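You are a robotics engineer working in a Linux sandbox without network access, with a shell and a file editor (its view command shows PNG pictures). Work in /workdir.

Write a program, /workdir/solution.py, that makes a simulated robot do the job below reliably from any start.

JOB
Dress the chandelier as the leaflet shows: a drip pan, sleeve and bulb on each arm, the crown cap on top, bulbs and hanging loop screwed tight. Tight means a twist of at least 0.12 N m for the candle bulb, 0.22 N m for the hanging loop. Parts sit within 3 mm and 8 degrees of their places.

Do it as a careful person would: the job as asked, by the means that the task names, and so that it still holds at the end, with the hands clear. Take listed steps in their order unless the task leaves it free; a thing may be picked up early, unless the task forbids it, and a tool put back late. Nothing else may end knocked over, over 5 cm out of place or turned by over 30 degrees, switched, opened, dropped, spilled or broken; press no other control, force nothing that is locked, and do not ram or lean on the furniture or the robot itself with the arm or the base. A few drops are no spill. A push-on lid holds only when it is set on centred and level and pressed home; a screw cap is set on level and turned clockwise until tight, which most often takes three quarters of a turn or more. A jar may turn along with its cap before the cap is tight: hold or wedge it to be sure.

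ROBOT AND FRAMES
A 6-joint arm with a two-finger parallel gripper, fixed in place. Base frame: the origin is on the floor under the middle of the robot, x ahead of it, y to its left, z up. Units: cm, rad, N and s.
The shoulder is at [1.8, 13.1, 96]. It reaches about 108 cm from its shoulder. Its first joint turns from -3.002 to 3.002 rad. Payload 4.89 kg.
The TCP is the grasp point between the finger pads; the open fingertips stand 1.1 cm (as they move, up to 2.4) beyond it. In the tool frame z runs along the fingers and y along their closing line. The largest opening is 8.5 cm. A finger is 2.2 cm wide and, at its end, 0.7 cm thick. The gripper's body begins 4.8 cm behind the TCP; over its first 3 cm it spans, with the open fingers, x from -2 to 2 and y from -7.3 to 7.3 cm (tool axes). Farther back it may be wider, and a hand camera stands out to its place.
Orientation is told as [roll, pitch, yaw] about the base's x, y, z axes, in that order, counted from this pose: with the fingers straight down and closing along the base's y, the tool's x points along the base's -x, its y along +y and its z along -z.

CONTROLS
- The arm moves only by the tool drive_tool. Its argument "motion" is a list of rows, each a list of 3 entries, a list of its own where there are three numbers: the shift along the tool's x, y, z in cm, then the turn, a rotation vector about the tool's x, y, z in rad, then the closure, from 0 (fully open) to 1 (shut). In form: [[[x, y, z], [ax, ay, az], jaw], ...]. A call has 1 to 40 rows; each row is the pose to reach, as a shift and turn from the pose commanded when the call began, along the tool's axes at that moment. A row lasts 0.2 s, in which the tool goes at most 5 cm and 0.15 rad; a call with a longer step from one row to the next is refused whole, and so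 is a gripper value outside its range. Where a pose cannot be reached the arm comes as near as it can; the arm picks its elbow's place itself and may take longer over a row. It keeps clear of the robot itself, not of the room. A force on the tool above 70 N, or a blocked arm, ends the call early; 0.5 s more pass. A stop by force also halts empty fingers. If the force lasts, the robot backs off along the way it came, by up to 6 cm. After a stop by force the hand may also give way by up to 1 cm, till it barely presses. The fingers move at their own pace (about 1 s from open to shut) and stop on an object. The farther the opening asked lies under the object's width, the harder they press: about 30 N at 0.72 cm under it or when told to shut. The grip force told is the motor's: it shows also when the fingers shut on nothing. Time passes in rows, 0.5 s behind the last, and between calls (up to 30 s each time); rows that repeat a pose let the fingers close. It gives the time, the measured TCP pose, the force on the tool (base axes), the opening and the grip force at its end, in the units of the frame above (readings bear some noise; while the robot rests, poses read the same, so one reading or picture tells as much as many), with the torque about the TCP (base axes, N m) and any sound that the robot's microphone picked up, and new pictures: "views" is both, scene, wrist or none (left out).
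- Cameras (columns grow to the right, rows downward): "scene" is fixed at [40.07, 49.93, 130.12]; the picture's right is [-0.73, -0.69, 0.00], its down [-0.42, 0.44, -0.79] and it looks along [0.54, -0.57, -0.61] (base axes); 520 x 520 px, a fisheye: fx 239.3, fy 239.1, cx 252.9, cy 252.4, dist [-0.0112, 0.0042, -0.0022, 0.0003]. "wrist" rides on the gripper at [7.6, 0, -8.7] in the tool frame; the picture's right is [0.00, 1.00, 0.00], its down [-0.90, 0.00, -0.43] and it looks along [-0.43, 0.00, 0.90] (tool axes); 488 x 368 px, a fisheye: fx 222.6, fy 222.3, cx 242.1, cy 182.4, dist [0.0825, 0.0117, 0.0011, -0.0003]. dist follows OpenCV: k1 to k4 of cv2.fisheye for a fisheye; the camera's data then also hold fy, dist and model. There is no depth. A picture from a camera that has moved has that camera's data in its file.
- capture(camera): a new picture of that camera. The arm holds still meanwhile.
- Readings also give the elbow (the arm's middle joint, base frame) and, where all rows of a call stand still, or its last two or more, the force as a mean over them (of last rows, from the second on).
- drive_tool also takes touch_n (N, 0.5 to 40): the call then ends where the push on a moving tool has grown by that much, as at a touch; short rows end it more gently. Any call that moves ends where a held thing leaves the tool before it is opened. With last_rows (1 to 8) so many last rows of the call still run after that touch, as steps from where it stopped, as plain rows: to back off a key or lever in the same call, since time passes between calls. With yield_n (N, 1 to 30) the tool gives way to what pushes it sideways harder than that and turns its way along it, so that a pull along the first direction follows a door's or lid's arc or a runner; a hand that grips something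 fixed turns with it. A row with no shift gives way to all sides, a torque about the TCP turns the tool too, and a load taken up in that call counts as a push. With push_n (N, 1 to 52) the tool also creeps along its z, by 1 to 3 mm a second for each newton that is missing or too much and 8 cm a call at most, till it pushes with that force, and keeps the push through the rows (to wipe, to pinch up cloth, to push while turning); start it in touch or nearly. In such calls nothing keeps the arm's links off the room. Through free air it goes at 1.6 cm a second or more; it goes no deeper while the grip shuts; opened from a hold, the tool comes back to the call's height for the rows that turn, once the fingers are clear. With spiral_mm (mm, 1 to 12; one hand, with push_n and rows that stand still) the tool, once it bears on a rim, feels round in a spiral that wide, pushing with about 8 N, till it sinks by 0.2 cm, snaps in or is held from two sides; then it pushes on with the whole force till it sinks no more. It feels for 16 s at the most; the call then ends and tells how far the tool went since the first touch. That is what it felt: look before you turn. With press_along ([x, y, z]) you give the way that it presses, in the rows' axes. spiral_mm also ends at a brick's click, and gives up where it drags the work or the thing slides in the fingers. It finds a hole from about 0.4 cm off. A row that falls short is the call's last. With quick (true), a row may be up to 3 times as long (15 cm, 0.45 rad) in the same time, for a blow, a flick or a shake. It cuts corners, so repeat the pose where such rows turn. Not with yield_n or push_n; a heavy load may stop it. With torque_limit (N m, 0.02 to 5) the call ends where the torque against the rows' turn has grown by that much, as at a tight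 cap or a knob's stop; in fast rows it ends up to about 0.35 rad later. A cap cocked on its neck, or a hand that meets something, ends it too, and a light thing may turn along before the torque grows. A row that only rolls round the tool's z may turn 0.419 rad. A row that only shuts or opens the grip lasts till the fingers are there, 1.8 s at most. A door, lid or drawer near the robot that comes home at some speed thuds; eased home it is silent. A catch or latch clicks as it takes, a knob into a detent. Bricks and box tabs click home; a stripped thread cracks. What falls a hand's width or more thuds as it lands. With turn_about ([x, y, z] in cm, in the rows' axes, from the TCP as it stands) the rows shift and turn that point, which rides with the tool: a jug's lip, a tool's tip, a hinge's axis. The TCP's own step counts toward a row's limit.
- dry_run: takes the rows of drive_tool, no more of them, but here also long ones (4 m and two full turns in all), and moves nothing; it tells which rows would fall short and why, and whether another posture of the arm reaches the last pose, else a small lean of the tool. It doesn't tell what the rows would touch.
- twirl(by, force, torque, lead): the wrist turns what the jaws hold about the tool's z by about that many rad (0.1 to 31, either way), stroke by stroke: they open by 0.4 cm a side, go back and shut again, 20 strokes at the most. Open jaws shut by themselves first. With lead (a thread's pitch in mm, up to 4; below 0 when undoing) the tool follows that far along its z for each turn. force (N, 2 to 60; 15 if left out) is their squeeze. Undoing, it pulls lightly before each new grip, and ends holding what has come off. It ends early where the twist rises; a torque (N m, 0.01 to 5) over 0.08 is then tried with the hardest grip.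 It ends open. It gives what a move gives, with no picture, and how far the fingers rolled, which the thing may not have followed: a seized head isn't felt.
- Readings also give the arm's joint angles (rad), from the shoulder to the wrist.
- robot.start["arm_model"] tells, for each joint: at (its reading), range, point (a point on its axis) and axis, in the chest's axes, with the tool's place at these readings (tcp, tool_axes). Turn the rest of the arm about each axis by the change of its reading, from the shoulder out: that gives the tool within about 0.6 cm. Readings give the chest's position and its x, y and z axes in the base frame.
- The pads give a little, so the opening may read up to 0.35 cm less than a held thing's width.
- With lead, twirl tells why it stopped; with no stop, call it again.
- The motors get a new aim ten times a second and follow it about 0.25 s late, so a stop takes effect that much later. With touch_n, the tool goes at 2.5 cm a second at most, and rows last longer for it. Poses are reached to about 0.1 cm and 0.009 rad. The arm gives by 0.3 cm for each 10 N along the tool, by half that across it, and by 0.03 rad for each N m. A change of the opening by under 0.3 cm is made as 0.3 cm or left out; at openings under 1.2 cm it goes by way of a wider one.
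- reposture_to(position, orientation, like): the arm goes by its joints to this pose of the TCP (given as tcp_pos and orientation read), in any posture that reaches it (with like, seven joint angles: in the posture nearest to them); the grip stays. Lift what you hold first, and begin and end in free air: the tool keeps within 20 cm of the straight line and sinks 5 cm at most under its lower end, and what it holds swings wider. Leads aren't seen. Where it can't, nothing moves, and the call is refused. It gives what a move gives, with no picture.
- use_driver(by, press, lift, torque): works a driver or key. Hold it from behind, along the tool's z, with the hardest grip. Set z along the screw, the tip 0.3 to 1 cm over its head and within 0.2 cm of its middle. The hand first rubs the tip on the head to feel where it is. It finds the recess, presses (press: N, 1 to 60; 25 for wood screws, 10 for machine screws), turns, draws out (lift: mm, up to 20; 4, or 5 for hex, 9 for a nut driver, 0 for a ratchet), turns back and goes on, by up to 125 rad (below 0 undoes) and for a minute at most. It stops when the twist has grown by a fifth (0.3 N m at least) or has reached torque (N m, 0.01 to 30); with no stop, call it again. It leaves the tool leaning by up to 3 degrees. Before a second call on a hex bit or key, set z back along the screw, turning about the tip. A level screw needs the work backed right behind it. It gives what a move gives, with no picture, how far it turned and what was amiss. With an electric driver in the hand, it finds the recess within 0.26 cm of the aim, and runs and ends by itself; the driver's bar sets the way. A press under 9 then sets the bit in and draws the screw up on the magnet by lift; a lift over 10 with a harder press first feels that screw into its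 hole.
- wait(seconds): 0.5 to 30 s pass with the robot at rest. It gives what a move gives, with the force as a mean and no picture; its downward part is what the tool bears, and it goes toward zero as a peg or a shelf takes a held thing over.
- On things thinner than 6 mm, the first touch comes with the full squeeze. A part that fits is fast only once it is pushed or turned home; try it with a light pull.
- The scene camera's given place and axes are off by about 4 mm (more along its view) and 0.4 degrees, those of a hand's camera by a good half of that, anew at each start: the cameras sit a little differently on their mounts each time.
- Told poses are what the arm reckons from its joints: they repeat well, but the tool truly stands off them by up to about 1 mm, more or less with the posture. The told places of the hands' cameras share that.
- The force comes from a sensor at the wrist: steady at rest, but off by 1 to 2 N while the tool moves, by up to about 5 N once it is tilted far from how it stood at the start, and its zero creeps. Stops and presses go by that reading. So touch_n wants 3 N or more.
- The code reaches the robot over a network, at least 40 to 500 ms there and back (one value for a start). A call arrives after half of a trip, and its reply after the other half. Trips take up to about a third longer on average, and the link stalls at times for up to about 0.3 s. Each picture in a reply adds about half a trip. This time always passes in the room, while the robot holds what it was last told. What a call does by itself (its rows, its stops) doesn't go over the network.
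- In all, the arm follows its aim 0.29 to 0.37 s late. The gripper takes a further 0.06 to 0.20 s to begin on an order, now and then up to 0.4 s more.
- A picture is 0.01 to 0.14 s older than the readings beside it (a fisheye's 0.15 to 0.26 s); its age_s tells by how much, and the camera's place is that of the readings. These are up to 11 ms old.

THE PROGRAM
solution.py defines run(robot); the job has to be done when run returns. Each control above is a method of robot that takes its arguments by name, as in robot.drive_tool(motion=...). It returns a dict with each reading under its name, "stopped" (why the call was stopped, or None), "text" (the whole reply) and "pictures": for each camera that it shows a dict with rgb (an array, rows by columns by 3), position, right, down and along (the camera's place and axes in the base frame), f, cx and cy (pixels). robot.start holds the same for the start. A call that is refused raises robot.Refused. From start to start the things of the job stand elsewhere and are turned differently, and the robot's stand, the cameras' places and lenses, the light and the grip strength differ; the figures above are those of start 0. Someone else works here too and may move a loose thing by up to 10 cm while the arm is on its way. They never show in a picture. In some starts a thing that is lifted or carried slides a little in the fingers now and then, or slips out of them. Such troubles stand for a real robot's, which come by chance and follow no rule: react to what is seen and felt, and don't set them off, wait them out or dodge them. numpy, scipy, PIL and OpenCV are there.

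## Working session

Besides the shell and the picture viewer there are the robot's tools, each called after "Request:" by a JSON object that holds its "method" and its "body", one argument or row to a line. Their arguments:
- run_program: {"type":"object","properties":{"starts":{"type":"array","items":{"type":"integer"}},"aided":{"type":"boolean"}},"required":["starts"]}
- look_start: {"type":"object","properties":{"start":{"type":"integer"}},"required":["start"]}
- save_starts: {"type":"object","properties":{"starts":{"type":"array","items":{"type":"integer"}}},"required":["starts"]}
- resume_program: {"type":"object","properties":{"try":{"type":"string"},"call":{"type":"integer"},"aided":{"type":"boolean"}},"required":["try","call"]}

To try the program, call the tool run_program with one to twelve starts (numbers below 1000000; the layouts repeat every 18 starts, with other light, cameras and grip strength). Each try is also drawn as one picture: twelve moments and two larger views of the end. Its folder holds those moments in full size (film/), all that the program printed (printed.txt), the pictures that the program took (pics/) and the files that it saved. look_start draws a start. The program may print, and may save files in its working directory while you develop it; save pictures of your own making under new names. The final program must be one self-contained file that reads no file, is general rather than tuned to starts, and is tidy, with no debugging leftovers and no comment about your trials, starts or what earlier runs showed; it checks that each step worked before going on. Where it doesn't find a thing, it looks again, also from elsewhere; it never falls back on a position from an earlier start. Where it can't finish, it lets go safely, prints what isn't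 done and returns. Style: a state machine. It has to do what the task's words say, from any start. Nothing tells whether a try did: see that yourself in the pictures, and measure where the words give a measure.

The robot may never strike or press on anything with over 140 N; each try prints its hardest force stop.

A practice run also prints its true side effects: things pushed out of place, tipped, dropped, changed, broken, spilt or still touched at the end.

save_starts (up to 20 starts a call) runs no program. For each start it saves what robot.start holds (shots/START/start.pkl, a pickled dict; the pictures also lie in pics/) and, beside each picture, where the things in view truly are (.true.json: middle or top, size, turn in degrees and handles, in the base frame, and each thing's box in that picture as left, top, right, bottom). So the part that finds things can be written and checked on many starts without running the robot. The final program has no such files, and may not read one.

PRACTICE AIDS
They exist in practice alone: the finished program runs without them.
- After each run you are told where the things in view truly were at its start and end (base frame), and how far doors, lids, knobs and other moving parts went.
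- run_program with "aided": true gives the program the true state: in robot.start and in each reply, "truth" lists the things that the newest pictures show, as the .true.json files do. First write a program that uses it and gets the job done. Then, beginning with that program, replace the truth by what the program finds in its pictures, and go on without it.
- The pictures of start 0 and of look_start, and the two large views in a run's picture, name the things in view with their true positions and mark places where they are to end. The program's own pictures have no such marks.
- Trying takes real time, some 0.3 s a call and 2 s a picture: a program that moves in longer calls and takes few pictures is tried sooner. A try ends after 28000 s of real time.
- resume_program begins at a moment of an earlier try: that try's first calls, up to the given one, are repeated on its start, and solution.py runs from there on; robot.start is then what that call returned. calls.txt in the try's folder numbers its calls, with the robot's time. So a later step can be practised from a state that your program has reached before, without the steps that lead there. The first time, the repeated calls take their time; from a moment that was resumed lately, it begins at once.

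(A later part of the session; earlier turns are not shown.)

View /workdir/runs/056_start174/film.png

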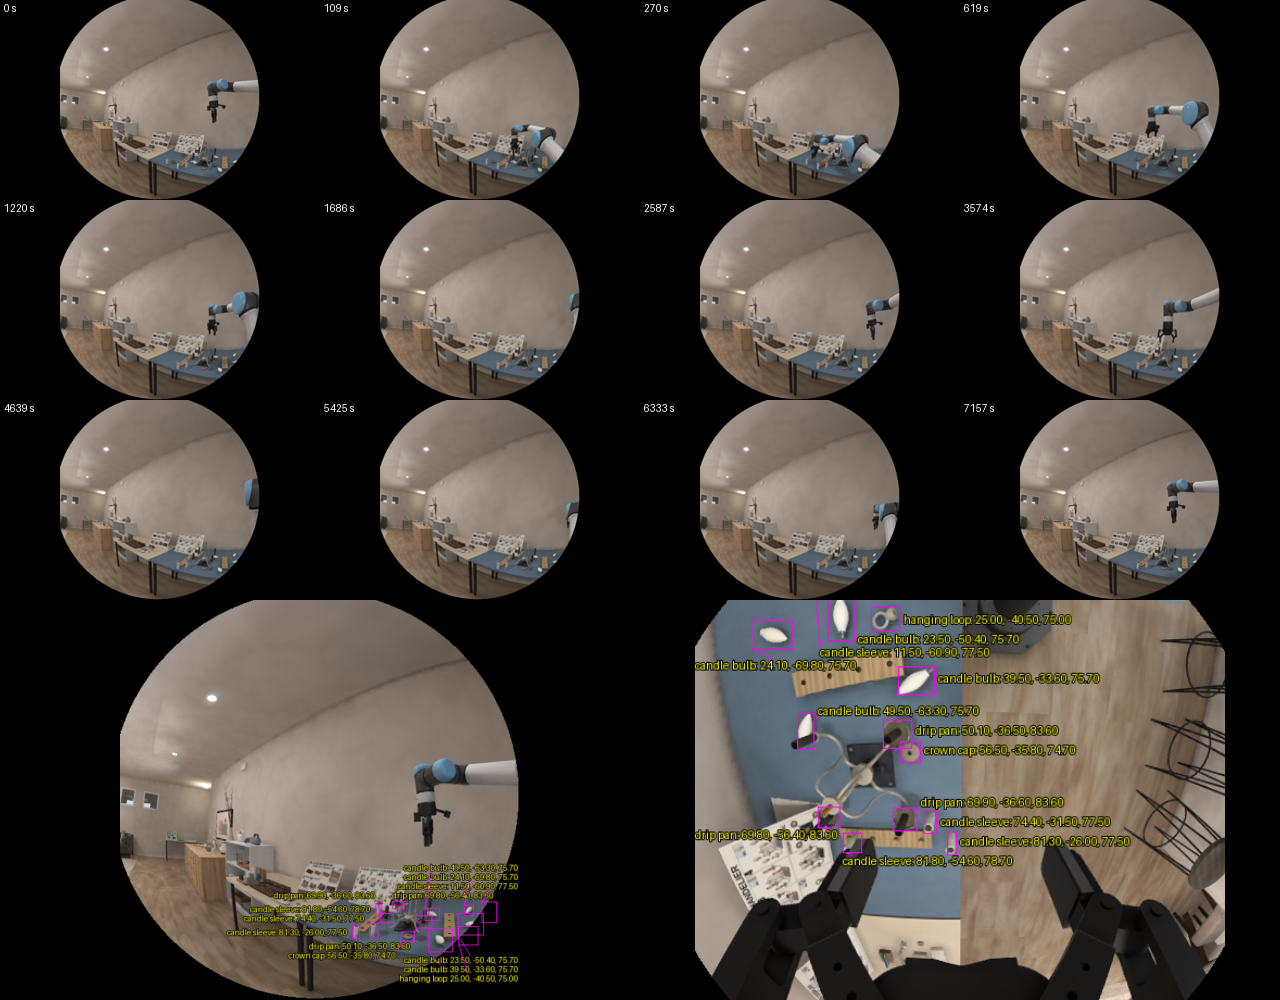

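View /workdir/runs/056_start212/film.png

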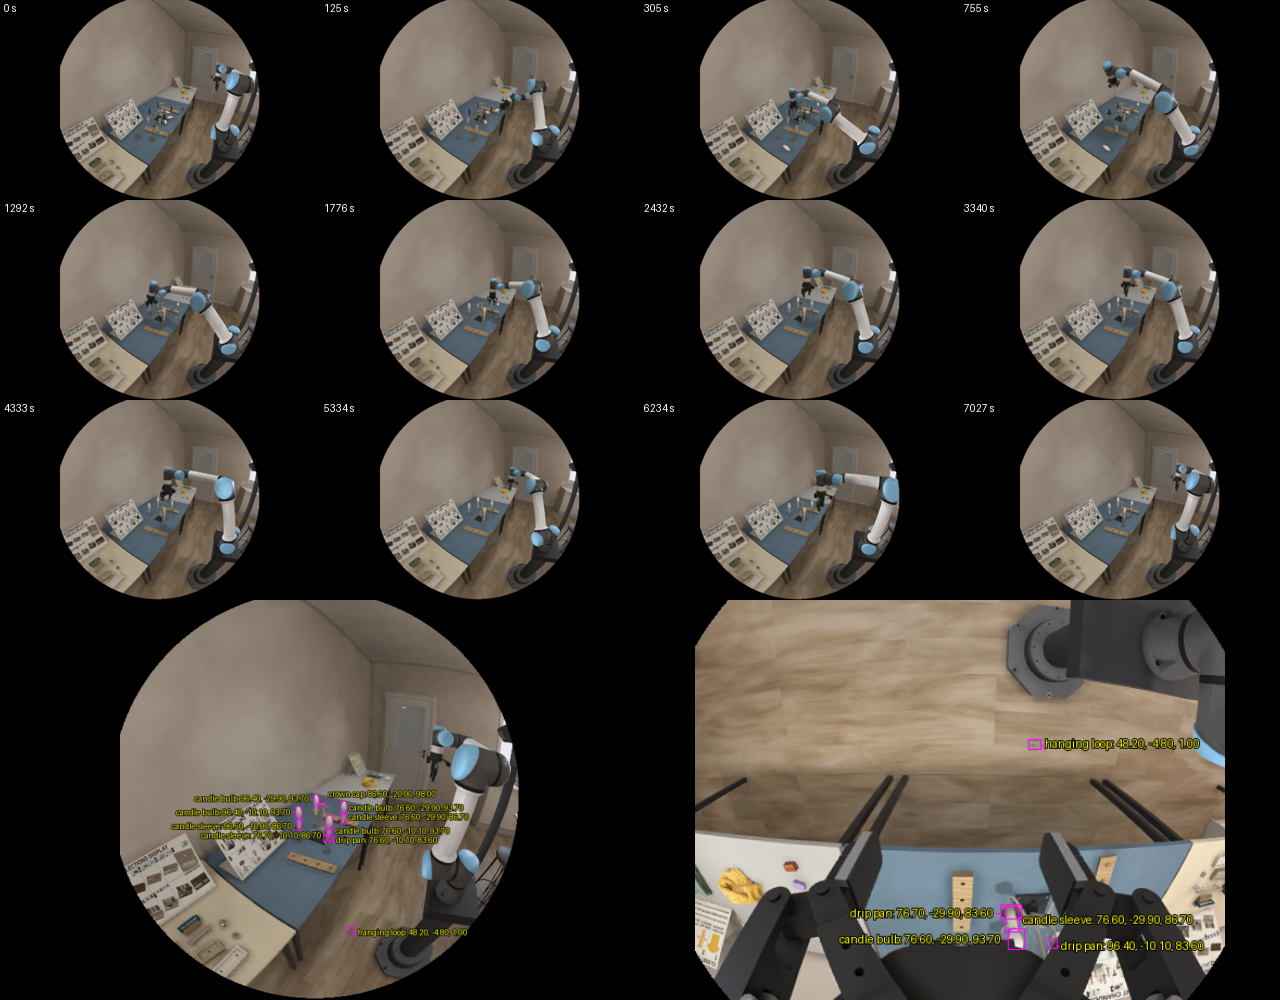

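```bash
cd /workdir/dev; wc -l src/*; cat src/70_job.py
```

```text
   184 src/10_head.py
    40 src/20_hand.py
   155 src/30_shapes.py
   226 src/40_view.py
   264 src/50_world.py
   450 src/55_plan.py
    85 src/60_arm.py
   468 src/70_job.py
  1872 total
# ---------------------------------------------------------------- the job

class Job:
    """The state machine. Each state is a method that does one step, checks it, and returns the next state."""
    PATIENCE = 48       # fresh starts and mishaps without progress, after which the job is given up
    # Rings of survey views about the arm's first axis: radius, degrees between views, tilt and swivel of the hand.
    SWEEPS = [[(51, 22, -.1, 0), (75, 14, -.05, 0)], [(42, 25, -.1, .9), (62, 17, -.1, -.9), (78, 15, .05, .9)],
              [(48, 21, -.1, -1.5), (68, 15, 0, 1.5)]]

    def __init__(self, robot):
        self.robot, self.arm, self.world = robot, Arm(robot), World()
        self.kinematics = Kinematics(robot.start)
        self.planner = Planner(self.kinematics, self.world)
        self.home = self.arm.pose
        self.seat, self.blue = UPRIGHT, None        # the camera's error on the hand, and the table's colour
        self.awkward = []                           # parts that are best taken before the chandelier fills
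        self.thing = self.pick = self.delivery = None
        self.venture = None                         # the pose that is to blame if the present step goes wrong
        self.held, self.aside = None, False         # the part's pose in the hand, and whether it goes back to the table
        self.towing = None                          # a part that the held sleeve is to move, and the sleeve's path
        self.arc, self.notch, self.turns = None, 0, 0.
        self.attempts = self.setbacks = 0

    def run(self):
        """Steps through the states. A failed step, a refused call or an unusable picture leads to recovery."""
        state = self.survey
        while state:
            try:
                state = state()
            except (Mishap, self.robot.Refused, ValueError, cv2.error) as trouble:
                print(f'{state.__name__}: {trouble}')
                self.setbacks += 1
                if state == self.finish:
                    break
                state = self.recover if self.setbacks < self.PATIENCE else self.finish
        for shape in ORDER[len(self.world.fitted):]:
            print(f'Not done: a {shape.name} is not on.')
        for thing in self.world.fitted:
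            if thing.slack:
                print(f'Not done: a {thing.shape.name} is not tight.')

    # ---- what the states share

    def look(self):
        view = View(self.robot.capture(camera='wrist')['pictures']['wrist'], self.blue, self.arm.pose, self.arm.opening)
        view.camera, self.blue = view.told * self.seat, view.blue
        return view

    def situation(self):
        """The space round the hand, its opening and its load."""
        if self.held:
            return self.planner.space(self.thing), self.arm.opening, placed(self.held, self.thing.shape.spheres)
        return self.planner.space(), self.arm.opening, None

    def withdraw(self, planned=None):
        """Leaves a tight place; if no better way is found, by the one planned before, or else as the hand came in."""
        (space, opening, load), arm = self.situation(), self.arm
        if space.clearance(arm.aim, opening, load) < Space.FREE:
            way = space.way_out(arm.aim, opening, load) or planned
            arrived = arm.creep(way, .5, 15) if way else arm.retrace()
            if not arrived or space.clearance(arm.aim, opening, load) < Space.SAFE:
                raise Mishap(arm.stopped or 'the hand is hemmed in')

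    def travel(self, goal, opening=None):
        """Goes to a pose in the open; tells whether it got there. The fingers narrow before, but widen only there."""
        arm, opening = self.arm, opening or self.arm.asked
        arm.jaws(min(opening, arm.asked))
        arm.anchor()
        space, width, load = self.situation()
        legs, arm.trail = space.route(arm.aim, goal, width, load), []
        arrived = legs and all(arm.follow([leg.at(i) for i in range(len(leg.p) - 1, 0, -2)][::-1]) for leg in legs)
        if legs and arm.stopped:
            raise Mishap(arm.stopped)
        if arrived:
            arm.jaws(opening)
        return bool(arrived)

    def sweep(self, rings):
        """Pictures from above, from all places on these rings that look onto the table."""
        origin, views = self.kinematics.origin * (1, 1, 0), []
        ground = level_grid((-110, -130), (130, 130), 1.5) + UP * TABLE
        blue = np.zeros(ground.shape[:2], np.uint8)
        poses = [Pose(origin + radius * heading(a) + UP * 109, hand_axes(a + swivel, tilt))
                 for radius, step, tilt, swivel in rings for a in np.radians(np.arange(-130 // step * step, 131, step))]
        seen = [View(picture) for picture in self.robot.start['pictures'].values()]
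        while True:
            for view in seen:
                blue |= View.sample(view.share('table') * view.free, view.pixels(ground)) > .7
            hull = cv2.convexHull(np.float32(ground[largest_patch(blue, 3)][:, :2]))
            wanted = [i for i, a in enumerate(poses) if cv2.pointPolygonTest(hull, a.p[:2].tolist(), True) > -9]
            if not wanted:
                return views
            pose = poses.pop(min(wanted, key=lambda i: np.linalg.norm(poses[i].p - self.arm.pose.p)))
            seen = [self.look()] if self.travel(pose, OPEN) else []
            views += seen

    def circle(self, target, swivels, tilt, places):
        """Pictures of a point from several sides, with the point at one of these places in the tool frame."""
        views = []
        for R in hand_axes(self.kinematics.outward(target) + np.radians(swivels), tilt):
            if any(self.travel(Pose(target - R @ place, R)) for place in places):
                views.append(self.look())
        return views

    def sight_part(self, view):
        """Measures the part on the table in a picture; if nothing of it shows there, it is struck off."""
        found = self.world.measure_nearby(self.thing, view)
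        if found.seen > .5 and found.match < .15:
            self.world.loose.remove(self.thing)
            raise Mishap(f'the {self.thing.shape.name} is no longer where it was')
        return found

    def has_grip(self, width):
        return self.arm.squeeze > 6 and abs(self.arm.opening - width) < .75

    def let_go(self, opening=None):
        self.held = None
        self.arm.jaws(opening or self.pick.grip.width + 1.6)
        self.withdraw()

    def swing(self, notch):
        """Moves the open fingers along their arc round the part."""
        notches = np.linspace(self.notch, notch, 2 + abs(notch - self.notch) // 2).round().astype(int)
        if not self.arm.follow([self.arc.at(i).moved(self.thing.pose.p) for i in notches]):
            raise Mishap(f'the hand cannot get round the {self.thing.shape.name}')
        self.notch = notch

    # ---- the states

    def survey(self):
        """Finds the chandelier, the furnishings and all loose parts."""
        world, views = self.world, []
        for count, rings in enumerate(self.SWEEPS):
            views += self.sweep(rings)
            if not views:
                raise Mishap('the hand cannot get over the table')
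            if not world.chandelier:
                if not world.find_chandelier(views):
                    continue
                views += self.circle(world.chandelier.pose.p + 14 * UP, (-150, -80, 80, 150), -.1,
                                     [(-15, 0, 20), (-11, 0, 20), (-7, 0, 21)])
                found, self.seat = calibrate(world.chandelier.pose, views)
                world.chandelier.pose = found.pose
            elif count == 1:
                views += self.circle(world.chandelier.pose.p, (-150, -90, -30, 30, 90, 150), .1,
                                     [(-16, 0, 26), (-14, 0, 33), (-8, 0, 36)])
            world.find_furnishings(views)
            if world.find_parts(views, leaning=count > 0):
                break
        if not world.chandelier:
            raise Mishap('the chandelier is not in sight')
        self.awkward = [t for t in world.loose if self.planner.cornered(t)]
        return self.choose

    def choose(self):
        """Picks the next part of the leaflet's order, or a part that has to be set aside first."""
        world, planner = self.world, self.planner
        self.thing, self.setbacks = next((t for t in world.fitted if t.slack), None), self.setbacks + 1
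        if self.setbacks > self.PATIENCE or len(world.fitted) == len(ORDER) and not self.thing:
            return self.finish
        if self.thing:
            return self.check
        shape = ORDER[len(world.fitted)]
        loose = sorted(world.loose, key=lambda t: (world.failures(t), t not in self.awkward))
        due = [t for t in loose if t.shape is shape]
        urgent = [t for t in due if t in self.awkward]
        trapped = [t for t in loose if t in self.awkward and t not in due]

        def blockers(things):
            return (other for t in things for other in planner.blockers(t))
        tactics = [(2 * trapped, 'aside'), (blockers(trapped), 'aside'), (trapped, 'tow'),
                   (urgent, 'fit'), (urgent, 'aside'), (blockers(urgent), 'aside'), (urgent, 'tow'),
                   (due, 'fit'), (due, 'aside'), (blockers(due), 'aside'), (due, 'tow')]
        for thing, tactic in ((t, tactic) for things, tactic in tactics for t in things):
            self.aside = tactic != 'fit'
            self.pick, path = planner.tow(thing) if tactic == 'tow' else (planner.fetch(thing, self.aside), None)
            if self.pick:
                self.thing, self.towing = self.pick.thing, (thing, path) if tactic == 'tow' else None
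                return self.approach
        raise Mishap(f'no {shape.name} is within reach')

    def approach(self):
        """Goes over the part, measures it again, and puts the open fingers round it."""
        thing, pick = self.thing, self.pick
        way, self.venture = [pick.pose] + pick.empty, pick.pose
        if not self.travel(way[-1], pick.opening):
            raise Mishap(f'no way leads to the {thing.shape.name}')
        view = self.look()
        found = self.sight_part(view)
        if wrong_way_round(thing.shape, found, view, self.world.sight(view, thing.spheres, thing)):
            thing.pose = reversed_pose(BULB, found.pose)
            return self.choose
        if found.seen > .25:
            if found.match < (.4 if thing.studied else .62):
                return self.study
            shift, thing.pose = found.pose * thing.pose.inverse(), found.pose
            if np.dot(pick.pose.gap(shift * pick.pose), (1, 3)) > .6:
                return self.choose
            self.pick = pick._replace(part=shift * pick.part, pose=shift * pick.pose)
            way = [shift * pose for pose in way]
        way = self.planner.space(thing).eased(way, pick.opening, thing)
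        self.arm.anchor()
        if not self.arm.creep(way[::-1]) and self.arm.pose.gap(way[0])[0] > .25:
            self.arm.retrace()
            raise Mishap(f'the fingers touched something on the way to the {thing.shape.name}')
        return self.grip

    def study(self):
        """Looks from several sides at a part that does not show as expected: it may lean on something."""
        thing, world, views = self.thing, self.world, [self.look()]
        views += self.circle(thing.middle, (-130, -45, 45, 130), .3, [(2, 0, 10), (0, 0, 16), (-2, 0, 26)])
        masks = [world.sight(view, thing.spheres, thing) for view in views]
        fits = [measure(thing.shape, thing.pose, views, masks) for measure in (world.measure, world.measure_leaning)]
        found = max(fits, key=lambda f: f.match)
        if found.match < .3:
            world.loose.remove(thing)
        if found.match < .45 or thing.studied:
            raise Mishap(f'the {thing.shape.name} cannot be made out')
        thing.pose, thing.studied = found.pose, True
        return self.choose

    def grip(self):
        """Centres the fingers by a last picture, closes them, and lifts."""
        thing, pick, arm = self.thing, self.pick, self.arm
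        found = self.sight_part(self.look())
        shift = found.pose * thing.pose.inverse() if found.match > .5 and found.seen > .25 else UPRIGHT
        pose, part, thing.pose = shift * pick.pose, shift * pick.part, shift * thing.pose
        if np.dot(pose.gap(pick.pose), (1, 3)) > 1:
            self.withdraw(pick.empty)
            return self.choose
        if pose.gap(arm.pose)[0] > .08:
            arm.anchor()
            arm.creep([pose], .1)
        for harder in (0, .35):
            arm.jaws(pick.grip.width - .45 - harder)
            if arm.squeeze > 10:
                break
        if not self.has_grip(pick.grip.width):
            raise Mishap(f'the fingers missed the {thing.shape.name}')
        held = arm.pose.inverse() * part
        centre = (held * pick.grip.frame).p
        if pick.grip.firm:
            held = held.turned(shortest_turn(held.R[:, 2], unit(held.R[:, 2] * (1, 0, 1))), centre)
        self.held, self.attempts = held.moved(np.array([0, -pick.grip.aside - centre[1], 0])), 0
        thing.pose = part
        try:
            self.withdraw(pick.laden)
        except Mishap:
            stuck = self.has_grip(pick.grip.width)
            if stuck:
                arm.creep([pose], .3)
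            self.let_go(pick.opening)
            spot = self.world.post_under(thing)
            if not stuck or not thing.slack or spot is None:
                raise
            # A bulb or loop that its post does not let go is on it after all, and only has to be screwed tight.
            self.world.put_on(thing, spot, part.R)
            return self.embrace
        return self.tow if self.towing else self.carry

    def tow(self):
        """Moves a part that is out of reach to a better place, with the end of the held sleeve."""
        (far, points), arm = self.towing, self.arm
        self.held = arm.pose.inverse() * fit_in_hand(SLEEVE, arm.pose * self.held, self.look(), .12).pose
        way = self.planner.pull(far, points, self.thing, self.held)
        if not way or not self.travel(way[0]) or not self.has_grip(self.pick.grip.width):
            raise Mishap(f'the sleeve did not get to the {far.shape.name}')
        arm.anchor()
        if not arm.creep(way, touch=7):
            raise Mishap('the sleeve caught on something')
        far.pose = far.pose.moved(points[-2] - points[0])
        self.withdraw()
        return self.carry

    def carry(self):
        """Brings the part over its post, or over a free place on the table."""
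        thing, width = self.thing, self.pick.grip.width
        ends = (self.planner.set_downs if self.aside else self.planner.deliveries)(thing, self.held, width)
        self.venture = None
        self.delivery = next((end for end in ends[:12] if self.travel(end.look)), None)
        if not self.delivery:
            raise Mishap(f'there is no way with the {thing.shape.name}')
        if not self.has_grip(width):
            raise Mishap(f'the {thing.shape.name} has slipped out')
        self.venture = self.delivery.release
        return self.set_down if self.aside else self.align

    def set_down(self):
        """Lays the part on the table and measures where it has come to rest."""
        thing, arm = self.thing, self.arm
        if arm.creep([self.delivery.hover], touch=6):
            arm.creep([self.delivery.release.moved(UP * -.3)], .1, 5)
        thing.pose = arm.pose * self.held
        thing.pose = thing.pose.moved(UP * (TABLE - thing.lowest))
        self.let_go()
        if thing.leaning or self.towing:
            return self.survey
        found = self.sight_part(self.look())
        if found.match < .45:
            raise Mishap(f'the {thing.shape.name} is not where it was laid')
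        thing.pose, self.awkward = found.pose, [t for t in self.awkward if t is not thing]
        return self.choose

    def align(self):
        """Measures the part in the hand and its post in one picture, and brings the one over the other."""
        thing, arm, mount = self.thing, self.arm, MOUNTS[self.thing.shape]
        view = self.look()
        drop = (self.delivery.release * self.held).p[2] - TABLE
        found = fit_in_hand(thing.shape, arm.pose * self.held, view, .05 if self.attempts else .12)
        slid, self.held = found.pose.gap(arm.pose * self.held), arm.pose.inverse() * found.pose
        if wrong_way_round(thing.shape, found, view, view.free):
            self.held, thing.pose = reversed_pose(BULB, self.held), reversed_pose(BULB, thing.pose)
            raise Mishap('the bulb is held end for end')
        if np.dot(slid, (1, 5)) > .8 and self.attempts < 3:
            self.attempts += 1
            return self.carry
        post = UPRIGHT.moved(self.delivery.spot)
        mask = self.world.sight(view, placed(post, mount.post.spheres), thing)
        mask &= view.clear_of(placed(found.pose, thing.shape.spheres))
        seen = fit(mount.post, post, [view], [mask], (.08, .08, .03, 1e-4, 1e-4, 1e-4), spans=(3, 2, 1.5, 1, 1))
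        spot = (seen.pose.p if seen.match > .4 and seen.seen > .2 else post.p) * (1, 1, 0) + UP * TABLE
        upright = Pose(spot, shortest_turn(found.pose.R[:, 2], UP) @ found.pose.R) * self.held.inverse()
        self.delivery = self.delivery._replace(hover=upright.moved(UP * (mount.entry + .4)),
                                               release=upright.moved(UP * drop))
        arm.anchor()
        if not arm.follow([self.delivery.hover.moved(UP * .6)], 1.5):
            raise Mishap(arm.stopped or 'the arm fell short')
        return self.insert

    def insert(self):
        """Lowers the part onto its post; where it lands on something, the wrist feels round for the way in."""
        thing, arm, mount, delivery = self.thing, self.arm, MOUNTS[self.thing.shape], self.delivery
        end = delivery.release.moved(UP * (.1 if thing.shape in (PAN, SLEEVE) else -.5))
        mouth = delivery.hover.moved(-UP * min(2., delivery.hover.p[2] - end.p[2]))

        def above(height):
            """How far the part is above this height, if it is still held."""
            return (arm.pose * self.held).p[2] - TABLE - height if self.has_grip(self.pick.grip.width) else 0.
        for goal, step, touch in ((delivery.hover, .3, 6), (mouth, .12, 6), (end, .3, 7)):
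            arm.anchor()
            if not arm.creep([goal], step, touch):
                break
        confined = (thing.shape is LOOP or above(mount.caught) > 0) and arm.feel()
        # A thread that has swung between the pads slides past its post, or leads the hand astray in finding it.
        stray = abs((arm.pose.p - delivery.release.p) @ unit(np.cross(arm.pose.R[:, 1], UP)))
        askew = thing.slack and above(mount.rest) < -.38 or confined and thing.shape is BULB and stray > .25
        way_back = [arm.aim.moved(UP * (delivery.look.p - arm.aim.p)), delivery.look]
        if (askew or above(mount.caught) > .3 * confined) and arm.creep(way_back, .5, 12):
            self.attempts += 1
            if askew or thing.shape is BULB or self.attempts > 3:
                raise Mishap(f'the {thing.shape.name} does not go on from this grip')
            return self.align
        self.world.put_on(thing, delivery.spot, (delivery.release * self.held).R)
        self.let_go()
        return self.check

    def check(self):
        """Looks whether the part sits where it belongs, from more sides if one picture leaves a doubt."""
        thing, world, views = self.thing, self.world, [self.look()]
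        for swivels in ((), (-60, 0, 60), (-120, 120, 180)):
            views += self.circle(thing.middle, swivels, .45, [(4, 0, 10), (3, 0, 15), (2, 0, 20)]) if swivels else []
            found = world.measure_on_post(thing, views, TABLE + MOUNTS[thing.shape].entry + .3)
            off = found.pose.gap(thing.pose)[0] + .5 * np.linalg.norm(found.pose.R[:, 2] - UP)
            if found.match > .5 and found.seen > .3 and off < .45:
                self.venture, self.setbacks = None, self.setbacks * thing.slack
                return self.embrace if thing.slack else self.choose
        if thing.shape in THREADS and not thing.slack:
            thing.slack = True
            raise Mishap(f'the {thing.shape.name} is not home')
        found = max(found, world.measure_askew(thing, views), key=lambda f: f.match)
        world.fitted.remove(thing)
        world.loose.append(thing)
        if thing.shape in TOPPLES:
            thing.pose = thing.pose * upside_down(.4 if thing.shape is PAN else 1.5)
            flipped = world.measure_on_post(thing, views)
            found = flipped if flipped.match > found.match - .05 else found
        thing.pose = found.pose
        raise Mishap(f'the {thing.shape.name} does not sit on its post')

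    def embrace(self):
        """Puts the open fingers round a bulb or the loop, and finds its axis by pictures from two sides."""
        thing, arm, thread = self.thing, self.arm, THREADS[self.thing.shape]
        self.arc, self.turns, space = self.planner.arc(thing), 0., self.planner.space()
        for self.notch in range(0, len(self.arc.p) if self.arc else 0, NOTCHES // 12):
            pose = self.arc.at(self.notch).moved(thing.pose.p)
            way = space.way_out(pose, thread.clearing)
            if way and self.travel(way[-1], thread.clearing):
                break
        else:
            raise Mishap(f'the hand cannot get round the {thing.shape.name}')
        arm.anchor()
        if not arm.creep(way[::-1] + [pose]):
            raise Mishap(f'the fingers touched the {thing.shape.name} too soon')
        views = []
        for notch in (min(NOTCHES // 4, len(self.arc.p) - 1), 0):
            self.swing(notch)
            views.append(self.look())
        found = self.world.measure_on_post(thing, views)
        if found.match > .35:
            thing.pose = Pose(np.append(found.pose.p[:2], thing.pose.p[2]), axes(UP, found.pose.R[:, 0]))
        arm.anchor()
        return self.stroke

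    def stroke(self):
        """Grips the part and turns it clockwise, to the arc's end or until the wrist feels the twist that it needs."""
        thing, arm, arc = self.thing, self.arm, self.arc
        thread, mount = THREADS[thing.shape], MOUNTS[thing.shape]
        by_faces = abs(arc.R[:NOTCHES // 2 + 1, :, 1] @ thing.pose.R[:, 0]).argmin()
        self.swing(by_faces if thing.shape is LOOP else 0)
        idle, twist, bias = arm.twist(thing.pose.p, 2), 0., arm.force
        arm.jaws(thread.holding)
        if not self.has_grip(thread.width):
            raise Mishap(f'the fingers missed the {thing.shape.name}')
        while self.notch < len(arc.p) - 1 and twist < thread.twist:
            # A push from the side shows that the true axis lies that way.
            push = (arm.force - bias) * (1, 1, 0)
            thing.pose = thing.pose.moved(.015 * (push - np.clip(push, -2.5, 2.5)))
            gently = twist > .35 * thread.twist or arm.stopped
            steps = np.arange(min(2 if gently else 38, len(arc.p) - self.notch))
            poses = [arc.at(self.notch + i).moved(thing.pose.p - UP * thread.lead * i / NOTCHES) for i in steps]
            if not arm.follow(poses[1:], **({} if gently else {'torque_limit': .4 * thread.twist})) and gently:
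                raise Mishap(f'the hand cannot turn the {thing.shape.name}')
            done = np.argmin([pose.gap(arm.aim)[1] for pose in poses])
            self.notch, self.turns = self.notch + done, self.turns + done / NOTCHES
            down = -UP * done / NOTCHES
            thing.pose = Pose(thing.pose.p + down * thread.lead, turn(down * 2 * np.pi) @ thing.pose.R)
            twist = abs(arm.twist(thing.pose.p) - idle)
        loaded = arm.twist(thing.pose.p, 4 if twist > .5 * thread.twist else 1)
        arm.jaws(thread.clearing)
        thing.pose.p[2] = max(thing.pose.p[2], TABLE + mount.home)
        if twist > .5 * thread.twist and abs(loaded - arm.twist(thing.pose.p, 4)) > .85 * thread.twist:
            thing.pose.p[2], thing.slack = TABLE + mount.home, False
            self.withdraw()
            return self.check
        if self.turns > (mount.rest - mount.home) / thread.lead + 4:
            raise Mishap(f'the {thing.shape.name} does not get tight')
        return self.stroke

    def recover(self):
        """Puts down what is still held and gets clear, before looking at everything again."""
        if self.venture:
            self.world.failed.append(self.venture)
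        self.venture = None
        if self.held and self.has_grip(self.pick.grip.width):
            self.aside = True
            self.withdraw()
            return self.carry
        self.held = None
        if self.arm.squeeze > 3:
            self.arm.jaws(self.arm.opening + 1.2)
        self.withdraw()
        return self.survey

    def finish(self):
        """Lowers what is still held until it rests on something, and takes the hand clear of the work."""
        if self.arm.squeeze > 3:
            if self.held:
                below = self.arm.aim.moved(-UP * np.arange(0, 80, .5)[:, None])
                barred = self.planner.space(self.thing).clearance(below, self.arm.opening) < Space.TIGHT
                self.arm.creep([below.at(max(barred.argmax() - 1, 0))], .5, 7)
            self.held = None
            self.arm.jaws(self.arm.opening + 1.6)
        self.withdraw()
        self.travel(self.home)


def run(robot):
    Job(robot).run()
```

```bash
cd /workdir/dev; cat src/60_arm.py; cat plist.py slips.py
```

```text
# ---------------------------------------------------------------- moving

class Mishap(Exception):
    """A step did not go as planned."""


class Arm:
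    """Sends the tool along paths of base-frame poses and keeps the latest readings."""

    def __init__(self, robot):
        self.robot = robot
        self.read(robot.start)
        self.aim, self.asked = self.pose, OPEN      # the pose and the opening that were commanded last
        self.trail = []                             # the poses that the tool has crept through since it left the open

    def read(self, reply):
        self.pose = Pose(np.array(reply['tcp_pos'], float),
                         Rotation.from_euler('xyz', reply['orientation']).as_matrix() * (-1, 1, -1))
        self.opening, self.squeeze = reply['gripper_width'], reply['gripper_force']
        self.force, self.torque = np.array(reply['contact_force'], float), np.array(reply['torque'], float)
        self.stopped = reply['stopped'] or ('the arm leant on something' if 'leant on' in reply['text'] else None)

    def send(self, poses, **limits):
        """One call with these rows. Rows count from the commanded pose, which has to be reckoned along."""
        back = self.aim.inverse()
        rows = [[(back * a).p.tolist(), turn_of((back * a).R).tolist(), 1 - self.asked / OPEN] for a in poses]
        self.read(self.robot.drive_tool(motion=rows, **limits))
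        distance, angle = poses[-1].gap(self.pose)
        arrived = not self.stopped and distance < .8 + .01 * self.aim.gap(poses[-1])[0] and angle < .1
        if self.stopped and 'measured' not in self.stopped:
            passed = [self.aim] + along([self.aim] + poses, .05, .005)
            self.aim = passed[nearest(passed, self.pose)]
        else:
            self.aim = poses[-1] if arrived else self.pose
        return arrived

    def anchor(self):
        """Counts the next move from where the tool truly is, which takes out the error of the moves before."""
        self.aim = self.pose

    def follow(self, poses, step=4.5, angle=.14, **limits):
        """Goes through the poses in straight legs; tells whether the tool got to the end."""
        rows = along([self.aim] + list(poses), step, angle)
        while rows:
            n = next((i for i, a in enumerate(rows) if i == 39 or self.aim.gap(a)[1] > 2.8), len(rows))
            now, rows = rows[:n], rows[n:]
            if not self.send(now if rows else now + now[-1:], **limits):
                return False
        return True

    def creep(self, poses, step=.4, touch=8):
        """The same, slowly, and only until the tool touches something."""
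        way = [self.aim] + along([self.aim] + list(poses), step, step / 12)
        arrived = self.follow(poses, step, step / 12, touch_n=touch)
        self.trail = self.trail + way[:nearest(way, self.aim)]
        return arrived

    def retrace(self):
        """Creeps back along the trail, or upward if there is none; tells whether the tool got to the end."""
        trail = self.trail or [self.aim.moved(3 * UP)]
        arrived = self.creep(trail[::-1], .5, 15)
        self.trail = trail[:nearest(trail, self.aim)]
        return arrived

    def feel(self):
        """Presses down lightly and feels round in a spiral; tells whether the load came to be held from the sides."""
        self.send([self.aim] * 3, push_n=6, spiral_mm=4, press_along=(-UP @ self.aim.R).tolist())
        self.anchor()
        return 'two sides' in (self.stopped or '')

    def twist(self, axis, readings=1):
        """The torque about the upright through this point, as the mean of some readings."""
        total = 0.
        for i in range(readings):
            if i:
                self.send([self.aim])
            total += self.torque[2] + np.cross(self.pose.p - axis, self.force)[2] / 100
        return total / readings

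    def jaws(self, opening):
        before, self.asked = self.asked, float(np.clip(opening, 0, OPEN))
        if self.asked != before:
            self.send([self.aim] * 3)


import json,glob,os,sys
run=sys.argv[1];lo,hi=(float(x) for x in sys.argv[2:4])
calls=[l.split() for l in open(f'../runs/{run}/calls.txt')]
caps=[c for c in calls if c[3]=='capture']
fs=sorted(glob.glob(f'../runs/{run}/pics/*wrist.json'),key=lambda f:int(os.path.basename(f).split('_')[0]))
for i,f in enumerate(fs):
    if i and lo<float(caps[i-1][1])<hi:
        d=json.load(open(f))
        if d['position'][2]<117 or len(sys.argv)>4:print(os.path.basename(f).split('_')[0],*caps[i-1][:2],[round(x,1) for x in d['position']],[round(x,2) for x in d['along']])
import glob,re,sys
for f in sorted(glob.glob('/workdir/runs/*/log.txt')):
    if f.split('/')[-2][:3]<sys.argv[1]:continue
    st=''
    for l in open(f):
        if l.startswith('=='):st=' '.join(l.split()[1:2]+l.split()[6:8])
        if l.startswith('   #') and 'held thing left' in l:print(f.split('/')[-2],st,re.search(r'\[[^]]*\]',l).group(0))
        if 'SOUND' in l or 'slipped' in l or 'LEANT' in l:print(f.split('/')[-2],st,l.strip()[:100])
```

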